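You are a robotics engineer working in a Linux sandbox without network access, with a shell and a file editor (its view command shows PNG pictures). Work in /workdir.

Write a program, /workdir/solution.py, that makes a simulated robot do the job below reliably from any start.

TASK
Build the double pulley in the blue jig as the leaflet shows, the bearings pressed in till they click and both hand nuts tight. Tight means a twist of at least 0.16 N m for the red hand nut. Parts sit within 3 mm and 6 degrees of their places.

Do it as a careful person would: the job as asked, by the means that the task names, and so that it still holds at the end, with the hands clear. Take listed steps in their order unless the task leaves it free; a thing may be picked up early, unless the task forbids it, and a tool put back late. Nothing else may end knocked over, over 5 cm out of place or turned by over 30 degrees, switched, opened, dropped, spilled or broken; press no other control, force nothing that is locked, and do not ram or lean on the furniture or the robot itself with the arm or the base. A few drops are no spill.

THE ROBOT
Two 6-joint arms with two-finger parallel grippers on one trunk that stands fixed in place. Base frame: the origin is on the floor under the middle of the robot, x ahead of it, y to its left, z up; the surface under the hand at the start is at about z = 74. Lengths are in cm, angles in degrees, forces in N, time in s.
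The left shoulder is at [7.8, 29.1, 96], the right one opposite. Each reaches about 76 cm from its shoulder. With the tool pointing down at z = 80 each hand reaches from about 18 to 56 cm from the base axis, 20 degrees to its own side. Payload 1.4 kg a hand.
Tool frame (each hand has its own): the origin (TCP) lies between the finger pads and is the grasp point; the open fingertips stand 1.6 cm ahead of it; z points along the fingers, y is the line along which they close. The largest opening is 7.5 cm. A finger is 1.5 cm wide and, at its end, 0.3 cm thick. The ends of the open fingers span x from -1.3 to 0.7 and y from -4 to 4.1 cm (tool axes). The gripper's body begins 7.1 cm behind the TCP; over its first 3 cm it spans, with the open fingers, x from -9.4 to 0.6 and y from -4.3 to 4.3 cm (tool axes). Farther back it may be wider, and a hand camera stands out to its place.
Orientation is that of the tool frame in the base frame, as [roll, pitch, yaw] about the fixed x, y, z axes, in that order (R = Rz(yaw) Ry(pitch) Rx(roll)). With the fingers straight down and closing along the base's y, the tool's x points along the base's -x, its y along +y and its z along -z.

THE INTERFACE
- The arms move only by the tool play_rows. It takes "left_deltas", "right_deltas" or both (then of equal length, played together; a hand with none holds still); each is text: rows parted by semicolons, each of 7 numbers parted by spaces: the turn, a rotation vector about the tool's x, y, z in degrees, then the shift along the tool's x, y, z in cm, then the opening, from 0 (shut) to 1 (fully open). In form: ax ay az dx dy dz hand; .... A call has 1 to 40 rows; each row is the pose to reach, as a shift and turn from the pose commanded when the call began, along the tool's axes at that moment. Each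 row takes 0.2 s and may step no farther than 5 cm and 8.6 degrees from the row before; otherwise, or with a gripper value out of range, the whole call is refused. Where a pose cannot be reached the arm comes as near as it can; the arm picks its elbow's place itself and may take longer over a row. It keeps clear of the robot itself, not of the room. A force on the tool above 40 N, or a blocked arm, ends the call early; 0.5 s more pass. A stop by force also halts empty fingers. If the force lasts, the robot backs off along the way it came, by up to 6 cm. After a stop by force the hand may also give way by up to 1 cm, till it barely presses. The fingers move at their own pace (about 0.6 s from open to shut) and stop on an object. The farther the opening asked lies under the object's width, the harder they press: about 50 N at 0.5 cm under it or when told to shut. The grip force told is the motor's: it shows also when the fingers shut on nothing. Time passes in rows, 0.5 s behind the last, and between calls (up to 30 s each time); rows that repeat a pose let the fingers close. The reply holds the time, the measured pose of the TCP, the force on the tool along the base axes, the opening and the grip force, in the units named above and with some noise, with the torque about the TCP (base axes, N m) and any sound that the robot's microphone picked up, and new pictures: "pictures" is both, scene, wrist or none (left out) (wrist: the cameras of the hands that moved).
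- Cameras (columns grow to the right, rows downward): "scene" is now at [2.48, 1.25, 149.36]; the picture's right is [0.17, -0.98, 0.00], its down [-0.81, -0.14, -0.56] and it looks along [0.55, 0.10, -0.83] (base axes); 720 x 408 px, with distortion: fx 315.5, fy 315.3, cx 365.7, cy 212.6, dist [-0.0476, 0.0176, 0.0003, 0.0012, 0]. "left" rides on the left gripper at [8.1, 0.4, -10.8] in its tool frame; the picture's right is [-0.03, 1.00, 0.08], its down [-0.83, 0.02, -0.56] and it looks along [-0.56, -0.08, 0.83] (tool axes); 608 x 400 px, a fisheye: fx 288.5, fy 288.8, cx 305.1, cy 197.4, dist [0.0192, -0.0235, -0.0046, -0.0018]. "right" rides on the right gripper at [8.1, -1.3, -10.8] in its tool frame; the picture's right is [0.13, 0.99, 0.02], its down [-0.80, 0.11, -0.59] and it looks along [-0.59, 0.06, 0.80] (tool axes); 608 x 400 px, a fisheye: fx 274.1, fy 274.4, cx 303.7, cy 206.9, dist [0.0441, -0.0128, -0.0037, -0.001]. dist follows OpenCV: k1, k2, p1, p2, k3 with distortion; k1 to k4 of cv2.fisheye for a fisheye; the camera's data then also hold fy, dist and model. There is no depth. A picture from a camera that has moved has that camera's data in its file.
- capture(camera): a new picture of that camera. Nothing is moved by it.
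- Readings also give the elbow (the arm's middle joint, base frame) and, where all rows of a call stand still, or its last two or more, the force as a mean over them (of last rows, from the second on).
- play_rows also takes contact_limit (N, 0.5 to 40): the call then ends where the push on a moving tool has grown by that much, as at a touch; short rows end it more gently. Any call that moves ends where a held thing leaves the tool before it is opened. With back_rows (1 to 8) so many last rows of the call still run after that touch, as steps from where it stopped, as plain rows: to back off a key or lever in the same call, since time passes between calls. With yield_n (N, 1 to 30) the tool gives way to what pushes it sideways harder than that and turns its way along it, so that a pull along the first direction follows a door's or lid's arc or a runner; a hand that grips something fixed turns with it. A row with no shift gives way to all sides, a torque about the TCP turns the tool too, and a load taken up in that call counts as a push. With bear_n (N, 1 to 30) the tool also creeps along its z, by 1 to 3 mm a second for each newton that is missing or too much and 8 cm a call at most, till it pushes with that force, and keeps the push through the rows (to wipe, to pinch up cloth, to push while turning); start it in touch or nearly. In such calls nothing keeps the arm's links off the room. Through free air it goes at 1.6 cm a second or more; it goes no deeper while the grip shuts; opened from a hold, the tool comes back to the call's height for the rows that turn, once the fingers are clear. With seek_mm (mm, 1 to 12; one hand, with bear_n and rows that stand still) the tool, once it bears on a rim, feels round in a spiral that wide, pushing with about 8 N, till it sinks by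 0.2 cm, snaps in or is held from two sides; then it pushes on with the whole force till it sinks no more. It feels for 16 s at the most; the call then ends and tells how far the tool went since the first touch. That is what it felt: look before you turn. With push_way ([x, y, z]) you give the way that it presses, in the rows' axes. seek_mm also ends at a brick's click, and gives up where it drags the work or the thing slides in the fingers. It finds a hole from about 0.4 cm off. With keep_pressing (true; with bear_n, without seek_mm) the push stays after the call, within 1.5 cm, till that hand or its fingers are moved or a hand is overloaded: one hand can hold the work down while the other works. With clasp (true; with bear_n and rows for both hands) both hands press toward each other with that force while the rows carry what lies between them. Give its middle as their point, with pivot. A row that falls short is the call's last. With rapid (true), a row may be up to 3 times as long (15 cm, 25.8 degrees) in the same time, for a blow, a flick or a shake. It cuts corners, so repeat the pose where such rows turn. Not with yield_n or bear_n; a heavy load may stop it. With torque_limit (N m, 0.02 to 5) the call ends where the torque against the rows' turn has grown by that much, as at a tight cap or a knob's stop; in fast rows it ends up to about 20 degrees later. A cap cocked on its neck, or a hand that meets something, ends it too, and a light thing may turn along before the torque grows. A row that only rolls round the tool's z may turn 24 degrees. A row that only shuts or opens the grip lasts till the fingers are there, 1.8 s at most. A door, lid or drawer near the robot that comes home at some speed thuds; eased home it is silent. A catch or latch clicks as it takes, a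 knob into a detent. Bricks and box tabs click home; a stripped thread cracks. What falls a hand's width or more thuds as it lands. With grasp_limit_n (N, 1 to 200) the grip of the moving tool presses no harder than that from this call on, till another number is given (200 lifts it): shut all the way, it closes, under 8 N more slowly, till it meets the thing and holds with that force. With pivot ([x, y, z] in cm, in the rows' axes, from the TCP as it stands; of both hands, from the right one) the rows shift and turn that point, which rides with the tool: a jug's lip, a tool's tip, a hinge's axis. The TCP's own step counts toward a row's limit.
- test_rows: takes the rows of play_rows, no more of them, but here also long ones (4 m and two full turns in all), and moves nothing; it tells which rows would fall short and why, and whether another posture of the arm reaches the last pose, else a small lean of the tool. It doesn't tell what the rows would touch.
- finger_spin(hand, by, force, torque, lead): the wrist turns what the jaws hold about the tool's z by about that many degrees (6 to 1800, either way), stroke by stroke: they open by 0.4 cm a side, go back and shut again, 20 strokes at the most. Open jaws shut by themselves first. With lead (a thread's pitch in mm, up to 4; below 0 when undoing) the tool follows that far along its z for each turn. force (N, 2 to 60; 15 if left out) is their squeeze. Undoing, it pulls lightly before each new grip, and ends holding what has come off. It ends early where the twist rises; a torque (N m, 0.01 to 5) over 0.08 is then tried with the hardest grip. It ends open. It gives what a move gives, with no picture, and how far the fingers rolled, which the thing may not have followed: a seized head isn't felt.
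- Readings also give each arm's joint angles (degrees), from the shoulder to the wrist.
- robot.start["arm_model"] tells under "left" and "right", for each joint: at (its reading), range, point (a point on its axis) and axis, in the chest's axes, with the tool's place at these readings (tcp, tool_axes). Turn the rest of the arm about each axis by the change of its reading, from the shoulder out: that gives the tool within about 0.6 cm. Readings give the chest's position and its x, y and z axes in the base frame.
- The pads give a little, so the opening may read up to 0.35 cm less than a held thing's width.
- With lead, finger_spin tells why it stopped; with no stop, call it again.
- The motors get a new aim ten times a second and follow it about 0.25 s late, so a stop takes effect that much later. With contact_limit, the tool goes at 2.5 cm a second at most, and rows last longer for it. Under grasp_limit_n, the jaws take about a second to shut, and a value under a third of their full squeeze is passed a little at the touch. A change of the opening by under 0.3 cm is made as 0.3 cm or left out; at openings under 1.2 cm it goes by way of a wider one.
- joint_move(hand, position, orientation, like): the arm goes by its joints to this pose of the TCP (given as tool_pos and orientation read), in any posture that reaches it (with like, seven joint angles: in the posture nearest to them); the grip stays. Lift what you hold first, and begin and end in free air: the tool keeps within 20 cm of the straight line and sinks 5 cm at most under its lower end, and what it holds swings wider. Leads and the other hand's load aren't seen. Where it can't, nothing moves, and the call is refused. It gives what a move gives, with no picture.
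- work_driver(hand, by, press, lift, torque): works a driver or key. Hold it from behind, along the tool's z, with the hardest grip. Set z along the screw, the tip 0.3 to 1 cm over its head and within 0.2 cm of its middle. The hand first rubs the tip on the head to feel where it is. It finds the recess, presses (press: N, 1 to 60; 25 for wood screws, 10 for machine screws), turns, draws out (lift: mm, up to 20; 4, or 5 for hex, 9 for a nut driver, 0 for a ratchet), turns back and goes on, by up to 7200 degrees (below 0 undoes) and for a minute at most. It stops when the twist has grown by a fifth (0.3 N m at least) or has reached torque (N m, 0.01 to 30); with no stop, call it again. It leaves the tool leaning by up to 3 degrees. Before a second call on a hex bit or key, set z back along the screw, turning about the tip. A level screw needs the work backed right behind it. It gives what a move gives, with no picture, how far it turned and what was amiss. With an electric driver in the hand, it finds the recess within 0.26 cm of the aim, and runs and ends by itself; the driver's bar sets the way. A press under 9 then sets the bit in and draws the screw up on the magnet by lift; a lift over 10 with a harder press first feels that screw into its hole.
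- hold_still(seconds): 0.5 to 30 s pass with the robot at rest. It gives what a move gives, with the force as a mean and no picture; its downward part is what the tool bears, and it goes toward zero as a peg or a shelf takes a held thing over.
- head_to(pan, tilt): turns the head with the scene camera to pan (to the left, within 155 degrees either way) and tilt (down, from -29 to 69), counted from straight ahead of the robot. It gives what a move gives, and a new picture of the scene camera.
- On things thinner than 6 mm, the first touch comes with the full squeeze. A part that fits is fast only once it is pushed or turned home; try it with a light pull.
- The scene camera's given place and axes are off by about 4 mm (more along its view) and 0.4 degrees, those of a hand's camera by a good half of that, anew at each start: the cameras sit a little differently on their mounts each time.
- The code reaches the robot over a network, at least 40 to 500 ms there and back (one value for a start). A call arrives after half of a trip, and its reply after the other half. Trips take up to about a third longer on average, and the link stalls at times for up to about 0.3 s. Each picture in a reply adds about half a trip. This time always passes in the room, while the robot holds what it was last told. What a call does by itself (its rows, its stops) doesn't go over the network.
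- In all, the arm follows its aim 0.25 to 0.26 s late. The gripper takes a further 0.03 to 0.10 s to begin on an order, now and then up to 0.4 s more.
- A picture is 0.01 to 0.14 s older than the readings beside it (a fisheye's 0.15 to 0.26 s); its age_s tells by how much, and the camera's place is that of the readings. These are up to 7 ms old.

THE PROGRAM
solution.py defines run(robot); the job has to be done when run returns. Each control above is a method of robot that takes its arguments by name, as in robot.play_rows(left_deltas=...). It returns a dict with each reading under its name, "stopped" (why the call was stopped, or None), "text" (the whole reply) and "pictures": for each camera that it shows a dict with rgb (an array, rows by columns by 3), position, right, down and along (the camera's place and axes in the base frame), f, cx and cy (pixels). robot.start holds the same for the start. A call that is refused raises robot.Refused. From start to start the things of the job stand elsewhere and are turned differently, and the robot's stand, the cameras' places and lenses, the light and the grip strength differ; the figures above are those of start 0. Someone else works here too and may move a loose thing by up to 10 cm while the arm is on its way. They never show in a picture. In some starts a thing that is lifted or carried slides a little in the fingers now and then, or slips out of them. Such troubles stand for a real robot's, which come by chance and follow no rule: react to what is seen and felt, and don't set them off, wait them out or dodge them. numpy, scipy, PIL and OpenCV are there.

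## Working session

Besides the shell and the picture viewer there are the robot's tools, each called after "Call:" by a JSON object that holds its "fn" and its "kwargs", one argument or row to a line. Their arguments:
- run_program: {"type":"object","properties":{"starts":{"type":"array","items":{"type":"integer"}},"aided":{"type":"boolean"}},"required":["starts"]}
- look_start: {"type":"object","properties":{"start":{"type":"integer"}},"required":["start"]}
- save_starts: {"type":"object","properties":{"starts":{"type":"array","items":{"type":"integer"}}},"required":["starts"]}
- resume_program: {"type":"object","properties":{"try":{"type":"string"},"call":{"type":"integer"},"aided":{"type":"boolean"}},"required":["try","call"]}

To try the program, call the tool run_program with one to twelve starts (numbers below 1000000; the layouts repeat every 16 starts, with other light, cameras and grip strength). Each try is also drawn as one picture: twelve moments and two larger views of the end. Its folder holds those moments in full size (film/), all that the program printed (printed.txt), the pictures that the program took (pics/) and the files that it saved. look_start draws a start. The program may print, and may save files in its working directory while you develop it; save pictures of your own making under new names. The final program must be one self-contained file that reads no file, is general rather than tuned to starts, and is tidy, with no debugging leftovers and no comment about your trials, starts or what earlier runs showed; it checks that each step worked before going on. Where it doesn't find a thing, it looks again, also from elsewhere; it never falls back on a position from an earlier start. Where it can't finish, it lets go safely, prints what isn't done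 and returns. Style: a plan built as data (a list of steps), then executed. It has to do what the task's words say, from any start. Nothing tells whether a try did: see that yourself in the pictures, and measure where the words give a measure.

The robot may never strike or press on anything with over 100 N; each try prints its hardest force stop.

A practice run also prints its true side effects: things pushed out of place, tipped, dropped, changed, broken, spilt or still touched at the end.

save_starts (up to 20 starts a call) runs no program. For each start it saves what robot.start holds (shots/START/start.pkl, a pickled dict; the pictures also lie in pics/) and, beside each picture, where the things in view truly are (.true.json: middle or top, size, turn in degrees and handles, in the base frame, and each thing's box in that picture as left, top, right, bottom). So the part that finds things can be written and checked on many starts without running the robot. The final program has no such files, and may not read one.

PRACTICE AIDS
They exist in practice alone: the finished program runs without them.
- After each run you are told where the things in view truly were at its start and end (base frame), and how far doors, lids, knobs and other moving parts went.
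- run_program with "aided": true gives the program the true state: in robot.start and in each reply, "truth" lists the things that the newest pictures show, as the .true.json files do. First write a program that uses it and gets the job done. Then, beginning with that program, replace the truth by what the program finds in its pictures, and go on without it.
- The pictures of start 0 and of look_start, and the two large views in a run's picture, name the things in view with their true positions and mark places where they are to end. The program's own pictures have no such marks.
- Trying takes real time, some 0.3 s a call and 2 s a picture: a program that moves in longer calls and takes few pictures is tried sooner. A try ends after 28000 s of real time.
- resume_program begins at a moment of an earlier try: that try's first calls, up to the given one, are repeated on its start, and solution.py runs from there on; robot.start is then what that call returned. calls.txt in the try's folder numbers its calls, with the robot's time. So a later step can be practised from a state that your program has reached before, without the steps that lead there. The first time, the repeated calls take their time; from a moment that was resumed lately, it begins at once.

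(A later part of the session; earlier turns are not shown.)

View /workdir/dev/v0.png

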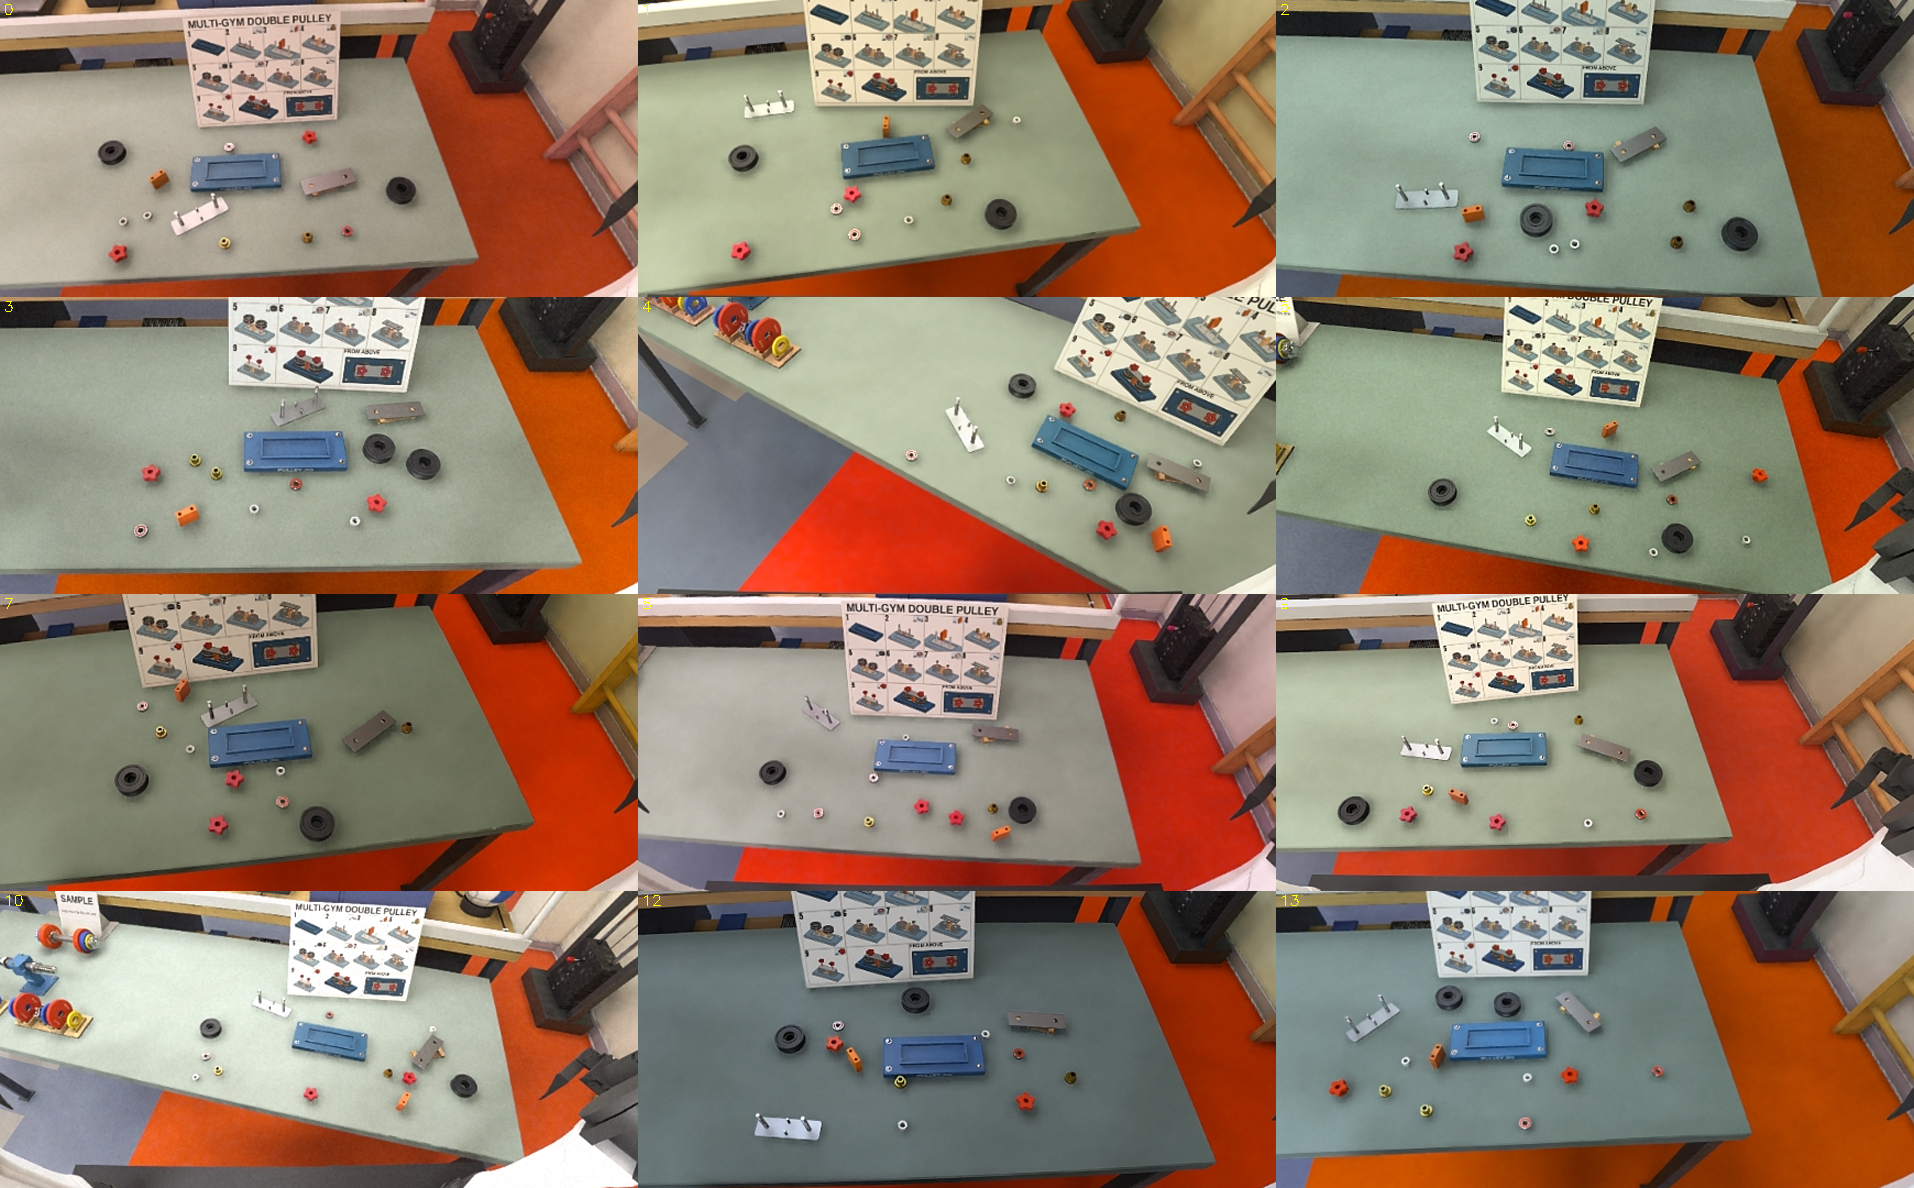

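```bash
cd /workdir && wc -l src/*.py dev/*.py && cat src/a_geometry.py src/b_shapes.py src/b_sizes.py
```

```text
    75 src/a_geometry.py
    86 src/b_shapes.py
    60 src/b_sizes.py
    51 src/c_picture.py
   177 src/d_tracking.py
    57 src/e_kinematics.py
   206 src/f_belief.py
   125 src/g_robot.py
    67 src/h_eyes.py
    38 src/i_search.py
    23 dev/arm1.py
    39 dev/arm2.py
    21 dev/arm3.py
    12 dev/arm4.py
    21 dev/arm5.py
    79 dev/ba.py
    10 dev/ba1.py
    12 dev/ba2.py
     6 dev/ba3.py
    10 dev/ba4.py
    37 dev/base0.py
    14 dev/cam0.py
    23 dev/dims.py
    17 dev/e2.py
    31 dev/e3.py
    23 dev/e4.py
    19 dev/e5.py
    16 dev/fing1.py
     9 dev/fr1.py
    28 dev/ik2.py
    11 dev/k1.py
    44 dev/kin.py
    17 dev/kk.py
    14 dev/lay2.py
    13 dev/layouts.py
     8 dev/load.py
    13 dev/mont.py
     5 dev/pics.py
    41 dev/replay.py
     9 dev/sv.py
    19 dev/t1.py
    18 dev/t2.py
     8 dev/t3.py
    11 dev/t4.py
    22 dev/t5.py
    16 dev/t6.py
    12 dev/t7.py
    27 dev/x1.py
    18 dev/x2.py
     7 dev/x3.py
    18 dev/x4.py
     9 dev/x5.py
     8 dev/x6.py
   113 dev/xbase.py
     9 dev/zoom.py
  1882 total
import itertools
from dataclasses import dataclass, field

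import cv2
import numpy as np
from scipy.spatial.transform import Rotation

# --------------------------------------------------------------------------------------
# Poses. Lengths are in cm, angles in degrees unless a name says otherwise.
# --------------------------------------------------------------------------------------

X, Y, Z = np.eye(3)


def rotation(vector_rad):
    return cv2.Rodrigues(np.asarray(vector_rad, float))[0]


def turn(axis, angle):
    return rotation(np.radians(angle) * np.asarray(axis))


def rotation_vector(matrix):
    """The rotation vector of a matrix, in radians."""
    skew = (matrix - matrix.T)[[2, 0, 1], [1, 2, 0]] / 2
    sine, cosine = np.linalg.norm(skew), (np.trace(matrix) - 1) / 2
    if cosine < 0:
        return Rotation.from_matrix(matrix).as_rotvec()
    return skew * (np.arctan2(sine, cosine) / sine if sine > 1e-9 else 1.0)


def pose(position=(0, 0, 0), axes=np.eye(3)):
    matrix = np.eye(4)
    matrix[:3, :3], matrix[:3, 3] = axes, position
    return matrix


def inverse(matrix):
    return pose(-matrix[:3, :3].T @ matrix[:3, 3], matrix[:3, :3].T)


def apply(matrix, points):
    return np.asarray(points) @ matrix[:3, :3].T + matrix[:3, 3]


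def nudged(matrix, step):
    """The pose shifted by step[:3] and turned about its own origin by step[3:] (radians)."""
    return pose(matrix[:3, 3] + step[:3], rotation(step[3:]) @ matrix[:3, :3])


def shifted(matrix, shift):
    return pose(matrix[:3, 3] + shift, matrix[:3, :3])


def difference(to, start):
    """The step that nudges one pose into another."""
    return np.concatenate([to[:3, 3] - start[:3, 3], rotation_vector(to[:3, :3] @ start[:3, :3].T)])


def unit(vectors):
    return vectors / (np.linalg.norm(vectors, axis=-1, keepdims=True) + 1e-12)


def heading(vector):
    return np.degrees(np.arctan2(vector[1], vector[0]))


def wrapped(angle, period=360.0):
    return (angle + period / 2) % period - period / 2


def tilt(matrix):
    return np.degrees(np.arccos(np.clip(matrix[2, 2], -1, 1)))


# --------------------------------------------------------------------------------------
# Shapes. Every thing is a stack of upright prisms, with its origin under its middle.
# --------------------------------------------------------------------------------------

TABLE, BLUE, STEEL, ORANGE, BRASS, BLACK, RED, WHITE = range(8)


def circle(radius, x=0.0, y=0.0):
    angles = np.linspace(0, 2 * np.pi, 32 if radius < 2.4 else 64, endpoint=False)
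    return np.c_[x + radius * np.cos(angles), y + radius * np.sin(angles)]


def oblong(length, width, corner=0.02):
    arcs = []
    for quarter, signs in enumerate([(1, 1), (-1, 1), (-1, -1), (1, -1)]):
        angles = (quarter + np.linspace(0, 1, 4)) * np.pi / 2
        centre = np.multiply(signs, [length / 2 - corner, width / 2 - corner])
        arcs.append(centre + corner * np.c_[np.cos(angles), np.sin(angles)])
    return np.vstack(arcs)


def star(radius, wave, ripple):
    angles = np.linspace(0, 2 * np.pi, 60, endpoint=False)
    radii = radius + wave * np.cos(5 * angles) + ripple * np.cos(10 * angles)
    return np.c_[radii * np.cos(angles), radii * np.sin(angles)]


class Prism:
    """An outline with holes, drawn up from low to high. Of its edges, those named in
    `shows` (top, bottom, sides) can be found in pictures."""

    def __init__(self, material, outline, low, high, holes=(), shows="top bottom sides"):
        self.material, self.low, self.high, self.shows = material, low, high, shows
        self.loops = [outline] + [hole[::-1] for hole in holes]
        self.starts = np.vstack(self.loops)
        self.ends = np.vstack([np.roll(loop, -1, axis=0) for loop in self.loops])
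        self.centre = np.r_[outline.mean(axis=0), (low + high) / 2]
        self.radius = np.hypot(np.linalg.norm(outline - self.centre[:2], axis=1).max(), (high - low) / 2)

    def cast(self, eye, rays):
        """For unit rays from an eye: the distance to the prism, and the normal there."""
        distance, normal = np.full(len(rays), np.inf), np.zeros((len(rays), 3))
        offset = self.centre - eye
        near = np.flatnonzero(offset @ offset - (rays @ offset) ** 2 < self.radius ** 2)
        if not len(near):
            return distance, normal
        dx, dy, dz = rays[near].T[:, :, None]
        a, b = self.starts - eye[:2], self.ends - eye[:2]
        side_a, side_b = dx * a[:, 1] - dy * a[:, 0], dx * b[:, 1] - dy * b[:, 0]
        with np.errstate(divide="ignore", invalid="ignore"):
            slab = (np.array([self.low, self.high]) - eye[2]) / dz
            crossing = (a[:, 0] * b[:, 1] - a[:, 1] * b[:, 0]) / (side_b - side_a)
        enter, leave = np.maximum(slab.min(axis=1), 0), slab.max(axis=1)
        crosses = ((side_a > 0) != (side_b > 0)) & (crossing > enter[:, None])
        crossing = np.where(crosses, crossing, np.inf)
        on_cap = crosses.sum(axis=1) % 2 == 1
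        first = np.where(on_cap, enter, crossing.min(axis=1))
        distance[near] = np.where(first < leave, first, np.inf)
        wall = unit((b - a)[crossing.argmin(axis=1)])
        normal[near] = np.where(on_cap[:, None], Z, np.c_[wall[:, 1], -wall[:, 0], np.zeros(len(near))])
        return distance, normal

    def edges(self, eye, spacing):
        """Points on the edges and on the outline seen from an eye, as rows of place and tangent."""
        rows = [np.zeros((0, 6))]
        for loop in self.loops:
            sides = np.roll(loop, -1, axis=0) - loop
            lengths = np.linalg.norm(sides, axis=1)
            run = np.r_[0, np.cumsum(lengths)]
            count = max(8, int(run[-1] / spacing))
            along = (np.arange(count) + 0.5) * run[-1] / count
            side = np.searchsorted(run, along) - 1
            tangents = unit(sides[side])
            points = loop[side] + tangents * (along - run[side])[:, None]
            for name, level in (("top", self.high), ("bottom", self.low)):
                if name in self.shows:
                    rows.append(np.c_[points, np.full(count, level), tangents, np.zeros(count)])
            count = int((self.high - self.low) / spacing)
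            if "sides" in self.shows and count:
                facing = sides[:, 0] * (loop[:, 1] - eye[1]) > sides[:, 1] * (loop[:, 0] - eye[0])
                levels = self.low + (np.arange(count) + 0.5) * (self.high - self.low) / count
                for corner in loop[facing != np.roll(facing, 1)]:
                    rows.append(np.c_[np.tile(corner, (count, 1)), levels, np.tile(Z, (count, 1))])
        return np.vstack(rows)


@dataclass(eq=False)
class Kind:
    """A kind of part at its nominal size. It looks the same again after a turn by `period`."""
    name: str
    prisms: list
    outline: np.ndarray
    height: float
    period: float = 0.0


STUD, PIN = 4.6, 1.3
FLOOR, PLATE_TOP, STUD_TOP = 1.9, 0.4, 6.45
BOTH = (1, -1)

JIG = Kind("jig", [
    Prism(BLUE, oblong(23.0, 9.95, 0.3), 0.05, 1.83),
    Prism(BLUE, oblong(15.14, 5.54), 1.83, 2.44, [oblong(14.36, 4.76)]),
    *[Prism(STEEL, circle(0.62, 10.2 * x, 3.7 * y), 1.83, 2.07, shows="top") for x in BOTH for y in BOTH],
    *[Prism(STEEL, circle(0.4, 10.2 * x, 3.7 * y), 1.83, 2.23, shows="") for x in BOTH for y in BOTH],
], oblong(23.0, 10.0), 2.45, 180)
PLATE = Kind("studded plate", [
    Prism(STEEL, oblong(13.96, 4.36, 0.69), 0, 0.33, shows="top"),
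    *[Prism(STEEL, circle(0.453, STUD * x), PLATE_TOP, 5.08, shows="bottom sides") for x in BOTH],
    *[Prism(STEEL, circle(0.48, STUD * x), 5.08, 6.36, shows="bottom sides") for x in BOTH],
    *[Prism(STEEL, circle(0.4, STUD * x), 6.36, STUD_TOP, shows="top") for x in BOTH],
    *[Prism(STEEL, circle(0.272, 0, PIN * y), PLATE_TOP, 2.05) for y in BOTH],
], oblong(14.0, 4.4), STUD_TOP, 180)
GUARD = Kind("guard", [
    Prism(ORANGE, oblong(1.394, 4.18, 0.08), 0.04, 4.13, [circle(0.35, 0, PIN * y) for y in BOTH]),
], oblong(1.4, 4.2), 4.15, 180)
BUSH = Kind("bush", [
    Prism(BRASS, circle(1.28), 0, 0.67, [circle(0.5)]),
    Prism(BRASS, circle(0.83), 0.67, 2.085, [circle(0.5)], "top sides"),
], circle(1.3), 2.15)
WHEEL = Kind("wheel", [
    Prism(BLACK, circle(3.5), 0.065, 0.085, [circle(0.95)], "top"),
    Prism(BLACK, circle(2.8), 0.1, 2.05, [circle(1.37)], ""),
    Prism(BLACK, circle(3.5), 1.91, 2.06, [circle(1.37)], "top"),
], circle(3.5), 2.2)
BEARING = Kind("bearing", [
    Prism(STEEL, circle(1.3), 0.05, 0.9, [circle(0.52)], ""),
    Prism(RED, circle(1.16), 0.96, 0.97, [circle(0.7)], "top"),
], circle(1.3), 1.0)
SPACER = Kind("spacer", [
    Prism(WHITE, circle(0.96), 0.05, 0.9, [circle(0.51)]),
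], circle(0.95), 1.0)
COVER = Kind("drilled plate", [
    Prism(STEEL, oblong(13.92, 4.355), 0, 0.4, [circle(0.54, STUD * x) for x in BOTH], "top bottom"),
], oblong(14.0, 4.4), 0.4, 180)
NUT = Kind("hand nut", [
    Prism(RED, circle(1.1), 0.08, 1.12, [circle(0.525)], "bottom sides"),
    Prism(RED, star(1.752, 0.291, 0.026), 1.12, 2.23, [circle(0.525)]),
], circle(2.07), 2.4, 72)

# A finger in the tool's axes: seen from the front (outward from its pad, z) and its pad (x, z).
FINGER_FRONT = np.array([[0.0, 1.62], [0.1, -1.0], [0.35, -6.0], [2.5, -6.0], [2.5, -5.0], [0.8, -1.0], [0.3, 1.62]])
FINGER_PAD = np.array([[0.65, 1.62], [0.65, -6.0], [-9.4, -6.0], [-9.4, -4.6], [-6.0, -3.7], [-3.5, -2.0],
                       [-2.0, -0.6], [-0.5, 1.62]])
```

```bash
cd /workdir && cat src/c_picture.py src/d_tracking.py src/e_kinematics.py
```

```text
# --------------------------------------------------------------------------------------
# Pictures.
# --------------------------------------------------------------------------------------


class Picture:
    """One camera picture with its lens and the camera pose that the robot reports."""

    def __init__(self, data):
        self.rgb = cv2.GaussianBlur(np.asarray(data["rgb"], np.float32), (0, 0), 0.6)
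        self.focal = np.array([data["f"], data.get("fy", data["f"])])
        self.centre = np.array([data["cx"], data["cy"]])
        self.fisheye = data.get("model") == "fisheye"
        self.dist = np.array(data.get("dist", np.zeros(5)), float)
        left, _, right = np.linalg.svd(np.array([data["right"], data["down"], data["along"]]).T)
        self.reported = pose(data["position"], left @ right)

    def project(self, points):
        """Pixels of points given in the camera's frame."""
        x, y, z = np.moveaxis(np.asarray(points), -1, 0)
        if self.fisheye:
            off_axis = np.hypot(x, y) + 1e-12
            angle = np.arctan2(off_axis, z)
            gain = angle * np.polyval([*self.dist[::-1], 1], np.minimum(angle, 1.3) ** 2) / off_axis
            return np.stack([x * gain, y * gain], axis=-1) * self.focal + self.centre
        k1, k2, p1, p2, k3 = self.dist
        x, y = x / np.maximum(z, 1e-3), y / np.maximum(z, 1e-3)
        square = x * x + y * y
        gain = np.polyval([k3, k2, k1, 1], np.minimum(square, 2.5))
        return np.stack([x * gain + 2 * p1 * x * y + p2 * (square + 2 * x * x),
                         y * gain + 2 * p2 * x * y + p1 * (square + 2 * y * y)], axis=-1) * self.focal + self.centre

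    def rays(self, pixels):
        """Unit rays in the camera's frame through pixels."""
        plain = ((np.asarray(pixels, float) - self.centre) / self.focal).reshape(-1, 1, 2)
        undistort = cv2.fisheye.undistortPoints if self.fisheye else cv2.undistortPoints
        return unit(np.c_[undistort(plain, np.eye(3), self.dist)[:, 0], np.ones(len(plain))])

    def contains(self, pixels, margin=4):
        size = np.array(self.rgb.shape[1::-1])
        inside = ((pixels >= margin) & (pixels <= size - 1 - margin)).all(axis=-1)
        if self.fisheye:
            inside &= np.linalg.norm((pixels - self.centre) / self.focal, axis=-1) < 1.03
        return inside

    def colours(self, pixels):
        """Colours at a two-dimensional array of pixels."""
        return cv2.remap(self.rgb, np.asarray(pixels, np.float32), None, cv2.INTER_LINEAR,
                         borderMode=cv2.BORDER_REPLICATE)


# --------------------------------------------------------------------------------------
# Fitting a shape to the edges in a picture. Poses here are in the camera's frame, and
# lengths are those of the shapes, that is, true lengths divided by the parts' scale.
# --------------------------------------------------------------------------------------

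TINTS = np.array([[.31, .36, .33], [.17, .32, .51], [.33, .34, .33], [.55, .29, .16],
                  [.47, .40, .13], [.32, .34, .34], [.62, .19, .19], [.33, .34, .33]])
SHADES = np.array([0, 0, np.nan, 0, np.nan, -1, 0, 1])


def gripper_solids(hand, opening, scale):
    """The fingers and the body of a gripper at a pose, as (prisms, pose) that hide things."""
    hand = pose(hand[:3, 3] / scale, hand[:3, :3])
    fronts = [Prism(BLACK, np.array([[-7, -20], [7, -20], [7, -5.8], [-7, -5.8]]) / scale, -9.4, 0.7)]
    pads = []
    for side in (1, -1):
        outline = (FINGER_FRONT + [opening / 2, 0]) * [side, 1] / scale
        fronts.append(Prism(BLACK, outline[::side], -0.5 / scale, 0.65 / scale))
        faces = sorted(side * (opening / 2 + np.array([0.05, 0.3])) / scale)
        pads.append(Prism(BLACK, FINGER_PAD[:, ::-1] / scale, *faces))
    return [(fronts, hand @ pose(axes=np.c_[Y, Z, X])), (pads, hand @ pose(axes=np.c_[Z, X, Y]))]


def cast(solids, rays):
    """What rays from the camera meet first: distance, index of the solid, material, normal."""
    distance, owner = np.full(len(rays), np.inf), np.full(len(rays), -1)
    material, normal = np.full(len(rays), TABLE), np.zeros((len(rays), 3))
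    middle = unit(rays.mean(axis=0))
    spread = np.arccos(np.clip((rays @ middle).min(), -1, 1))
    for index, (prisms, place) in enumerate(solids):
        eye, local, axis = inverse(place)[:3, 3], rays @ place[:3, :3], middle @ place[:3, :3]
        for prism in prisms:
            away = np.linalg.norm(prism.centre - eye)
            aside = np.arccos(np.clip((prism.centre - eye) @ axis / away, -1, 1))
            if away > prism.radius and aside > spread + np.arcsin(prism.radius / away):
                continue
            reach, facing = prism.cast(eye, local)
            nearer = reach < distance
            distance[nearer], owner[nearer] = reach[nearer], index
            material[nearer], normal[nearer] = prism.material, facing[nearer] @ place[:3, :3].T
    return distance, owner, material, normal


class Outline:
    """The edge points of a shape that should show in a picture."""

    def __init__(self, picture, prisms, place, others):
        self.picture = picture
        eye = inverse(place)[:3, 3]
        spacing = 2.0 * np.linalg.norm(eye) / picture.focal[0]
        rows = np.vstack([prism.edges(eye, max(spacing, prism.radius / 30)) for prism in prisms])
        points = apply(place, rows[:, :3])
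        pixels = picture.project(points)
        slopes = np.stack([picture.project(points + 1e-3 * axis) - pixels for axis in (X, Y, Z)], axis=-1) / 1e-3
        normals = unit(np.einsum("nij,nj->ni", slopes, rows[:, 3:] @ place[:3, :3].T))[:, ::-1] * [1, -1]
        keep = np.flatnonzero(picture.contains(pixels) & (points[:, 2] > 1))
        self.count = len(keep)
        if not self.count:
            return
        flanks = [picture.rays(pixels[keep] + side * 1.3 * normals[keep]) for side in (-1, 1)]
        hits = cast([(prisms, place), *others], np.vstack([*flanks, unit(points[keep])]))
        distance, owner, material, facing = (np.stack(np.split(values, 3)) for values in hits)
        ahead = np.linalg.norm(points[keep], axis=1) - distance
        shown = (ahead[2] < 0.05) & (ahead[:2] < np.where(owner[:2] == 0, 12 * spacing, 0.1)).all(axis=0)
        flush = ((facing[0] * facing[1]).sum(axis=1) > 0.9) & (ahead[:2].min(axis=0) > -1.5)
        shown &= (material[0] != material[1]) | ~flush
        keep = keep[shown]
        self.count, self.points, self.pixels, self.normals = len(keep), rows[keep, :3], pixels[keep], normals[keep]
        levers = (points - place[:3, 3])[keep, None]
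        self.slopes = np.concatenate([slopes[keep], np.cross(levers, slopes[keep])], axis=-1)
        before, after = material[:2, shown]
        self.tint = TINTS[after] - TINTS[before]
        self.red = (before == RED) != (after == RED)
        self.tinted = np.linalg.norm(self.tint, axis=1) > 0.12
        self.shade = np.sign(np.nan_to_num(SHADES[after] - SHADES[before]))
        self.floor = np.where(np.isnan(SHADES[after] + SHADES[before]), 0.3, 0.1)
        self.floor[~self.tinted & (self.shade == 0)] = 0.6
        self.best = np.where(self.floor == 0.6, 0.6, 1.0)

    def contrast(self, before, after, which=slice(None)):
        """The change of colour across the edge points; beside red only its hue counts, not glints."""
        change = after - before
        return np.where(self.red[which], np.abs(change @ np.float32([1, -0.5, -0.5])), np.sqrt((change ** 2).sum(axis=-1)))

    def fitness(self, before, after, which=slice(None)):
        """How well pairs of colours across the edge points suit the materials there, 0 to 1."""
        def tints(colours):
            return colours / (colours.sum(axis=-1, keepdims=True) + 30)
        tint = self.tint[which]
        by_tint = ((tints(after) - tints(before)) * tint).sum(axis=-1) / (0.3 * (tint ** 2).sum(axis=1) + 1e-6)
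        by_shade = (after - before).sum(axis=-1) * self.shade[which] > 0
        return np.clip(np.where(self.tinted[which], by_tint, by_shade), self.floor[which], 1)

    def scores(self, steps, span):
        """How well the picture agrees with each of many steps of the pose."""
        which = np.unique(np.linspace(0, self.count - 1, 90).astype(int))
        pixels = self.pixels[which] + (steps @ self.slopes[which].reshape(-1, 6).T).reshape(len(steps), -1, 2)
        before, after = (self.picture.colours(pixels + side * span * self.normals[which]) for side in (-1, 1))
        contrast = self.contrast(before, after, which)
        return (self.fitness(before, after, which) * contrast / (contrast + 30)).mean(axis=1)

    def search(self, covariance):
        """The step of the pose, within its uncertainty, that roughly lays it on the picture's edges."""
        root = np.linalg.cholesky(covariance)
        _, spread, axes = np.linalg.svd(self.slopes.reshape(-1, 6) @ root, full_matrices=False)
        spread, root = spread / np.sqrt(self.count) + 1e-9, root @ axes.T
        random = np.random.default_rng(0)
        count = int(np.clip(30 * np.prod(np.maximum(1, spread)), 200, 5000))
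        trials = np.vstack([np.zeros(6), random.normal(size=(count, 6)) * np.minimum(1.3, spread)])
        for span, stride, kept in ((2.5, 2.0, 25), (2.0, 1.2, 12), (1.5, 0.6, 5), (1.2, 0.3, 3), (1.2, 0, 1)):
            merit = 60 * self.scores(trials @ root.T, span) - (trials ** 2).sum(axis=1) / 2
            best = trials[np.argsort(-merit)[:kept]]
            scatter = random.normal(size=(24 * kept, 6)) * np.minimum(stride / spread, np.minimum(0.5, spread))
            trials = np.vstack([best, np.repeat(best, 24, axis=0) + scatter])
        return root @ best[0]

    def candidates(self):
        """Edges in the picture near each edge point: their offsets along its normal and strengths."""
        offsets = np.arange(-5.5, 5.6, 0.5)[:, None, None]
        along = self.normals[:, ::-1] * [1, -1]
        profile = np.mean([self.picture.colours(self.pixels + offsets * self.normals + shift * along)
                           for shift in (-0.8, 0, 0.8)], axis=0)
        contrast = self.contrast(profile[:-2], profile[2:])
        left, peak, right = contrast[1:-3], contrast[2:-2], contrast[3:-1]
        is_peak = (peak > left) & (peak >= right)
        places = offsets[3:-3, :, 0] + is_peak * 0.25 * (right - left) / np.maximum(2 * peak - left - right, 1e-6)
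        return places, is_peak * self.fitness(profile[:-6], profile[6:]) * peak ** 2 / (peak ** 2 + 9.0 ** 2)

    def fit(self, mean, covariance):
        """The likeliest step of the pose, and each edge point's offset and weight."""
        places, strengths = self.candidates()
        self.rows = np.einsum("ni,nij->nj", self.normals, self.slopes)
        prior, step = np.linalg.inv(covariance), np.zeros(6)
        for width in (1.4, 1.2, 1.0, 0.8, 0.7, 0.7, 0.7):
            shares = strengths * np.exp(-0.5 * ((places - self.rows @ step) / width) ** 2)
            weights = shares.sum(axis=0)
            offsets = (shares * places).sum(axis=0) / (weights + 1e-9)
            weighted = self.rows.T * weights / 0.6 ** 2
            step = np.linalg.solve(prior + weighted @ self.rows, prior @ mean + weighted @ offsets)
        return step, offsets, weights


@dataclass
class Sighting:
    """A shape found in a picture: rows @ (step from `place`) = values, to a noise of one."""
    place: np.ndarray
    rows: np.ndarray
    values: np.ndarray
    quality: float
    surprise: float
    count: int


def sight(picture, prisms, expected, covariance, others):
    """Look for a shape near its expected pose. None if too little of it is in view."""
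    covariance = covariance + np.diag([0.02] * 3 + [0.002] * 3) ** 2
    place = expected
    for stage in ("search", "fit", "measure"):
        outline = Outline(picture, prisms, place, others)
        if outline.count < 14:
            return None
        if stage == "search":
            step = outline.search(covariance)
        else:
            step, offsets, weights = outline.fit(difference(expected, place), covariance)
        place = nudged(place, step)
    # Blur and shading shift and swell a whole outline a little, which says nothing of the pose.
    swell = (unit(outline.pixels - outline.pixels.mean(axis=0)) * outline.normals).sum(axis=1)
    errors = np.c_[0.2 * outline.normals, 0.15 * swell]
    noise = 0.55 * max(1.0, np.sqrt(weights.sum() / 80))
    system = np.c_[errors, outline.rows, offsets - outline.rows @ step] * np.sqrt(weights)[:, None] / noise
    triangle = np.linalg.qr(np.vstack([system, np.eye(3, 10)]), mode="r")
    moved = difference(place, expected)
    return Sighting(place, triangle[3:9, 3:9], triangle[3:9, 9], weights.sum() / outline.best.sum(),
                    np.sqrt(moved @ np.linalg.solve(covariance, moved)), outline.count)


# --------------------------------------------------------------------------------------
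# The arms' geometry. Both arms are described with the same joint directions.
# --------------------------------------------------------------------------------------

SHOULDERS = {"left": np.array([6.0, 30.0, 96.0]), "right": np.array([6.0, -30.0, 96.0])}
JOINT_AXES = np.array([Z, Y, Y, Y, X, Z])
LINKS = np.array([[2, 0, 0], [0, 0, 26.4], [-6, 0, 24.5], [0, 0, 7.4], [0, 0, 0], [4.4, 0, 16.63]])
JOINT_RANGES = np.array([[-140, 140], [-88, 118], [14, 170], [-88, 88], [-88, 88], [-118, 118]])
FINGERS_DOWN = np.diag([-1.0, 1.0, -1.0])


def tool_axes(yaw, pitch):
    """Fingers that close level, turned by yaw and pointing forward from straight down by pitch."""
    return turn(Z, yaw) @ turn(Y, -pitch) @ FINGERS_DOWN


def link_frames(side, angles):
    """The frames at the six joints and, last, that of the tool."""
    frames = [pose(SHOULDERS[side])]
    for axis, angle, link in zip(JOINT_AXES, angles, LINKS):
        axes = turn(axis, angle)
        frames.append(frames[-1] @ pose(axes @ link, axes))
    return frames


def joint_slopes(frames, point=(0, 0, 0)):
    """The step of a point on the tool for a radian of each joint, as six columns."""
    axes = np.array([frame[:3, :3] @ axis for frame, axis in zip(frames, JOINT_AXES)])
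    levers = apply(frames[-1], point) - np.array(frames[:-1])[:, :3, 3]
    return np.c_[np.cross(axes, levers), axes].T


def joint_angles(side, tools):
    """The joint angles for one or many tool poses. Out of reach, the elbow's is out of its range."""
    axes = tools[..., :3, :3]
    wrist = tools[..., :3, 3] - axes @ LINKS[5] - SHOULDERS[side]
    swing = np.arctan2(wrist[..., 1], wrist[..., 0])
    cosine, sine = np.cos(swing)[..., None], np.sin(swing)[..., None]
    ahead, aside = cosine * axes[..., 0, :] + sine * axes[..., 1, :], cosine * axes[..., 1, :] - sine * axes[..., 0, :]
    slope = np.arctan2(ahead[..., 2], axes[..., 2, 2]) % (2 * np.pi)
    out = np.hypot(wrist[..., 0], wrist[..., 1]) - LINKS[0, 0] - LINKS[3, 2] * np.sin(slope)
    up = wrist[..., 2] - LINKS[3, 2] * np.cos(slope)
    upper, fore = np.linalg.norm(LINKS[1:3], axis=1)
    stretch = (out ** 2 + up ** 2 - upper ** 2 - fore ** 2) / (2 * upper * fore)
    bend = np.arccos(np.clip(stretch, -1, 1))
    shoulder = np.arctan2(out, up) - np.arctan2(fore * np.sin(bend), upper + fore * np.cos(bend))
    elbow = bend - np.arctan2(LINKS[2, 0], LINKS[2, 2]) - np.maximum(stretch - 1, 0)
    return np.degrees(np.stack([swing, shoulder, elbow, slope - shoulder - elbow,
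                                -np.arcsin(np.clip(aside[..., 2], -1, 1)),
                                np.arctan2(aside[..., 0], aside[..., 1])], axis=-1))


def joint_margin(angles):
    """How far the joint that is nearest to an end of its range still is from it."""
    return np.minimum(angles - JOINT_RANGES[:, 0], JOINT_RANGES[:, 1] - angles).min(axis=-1)
```

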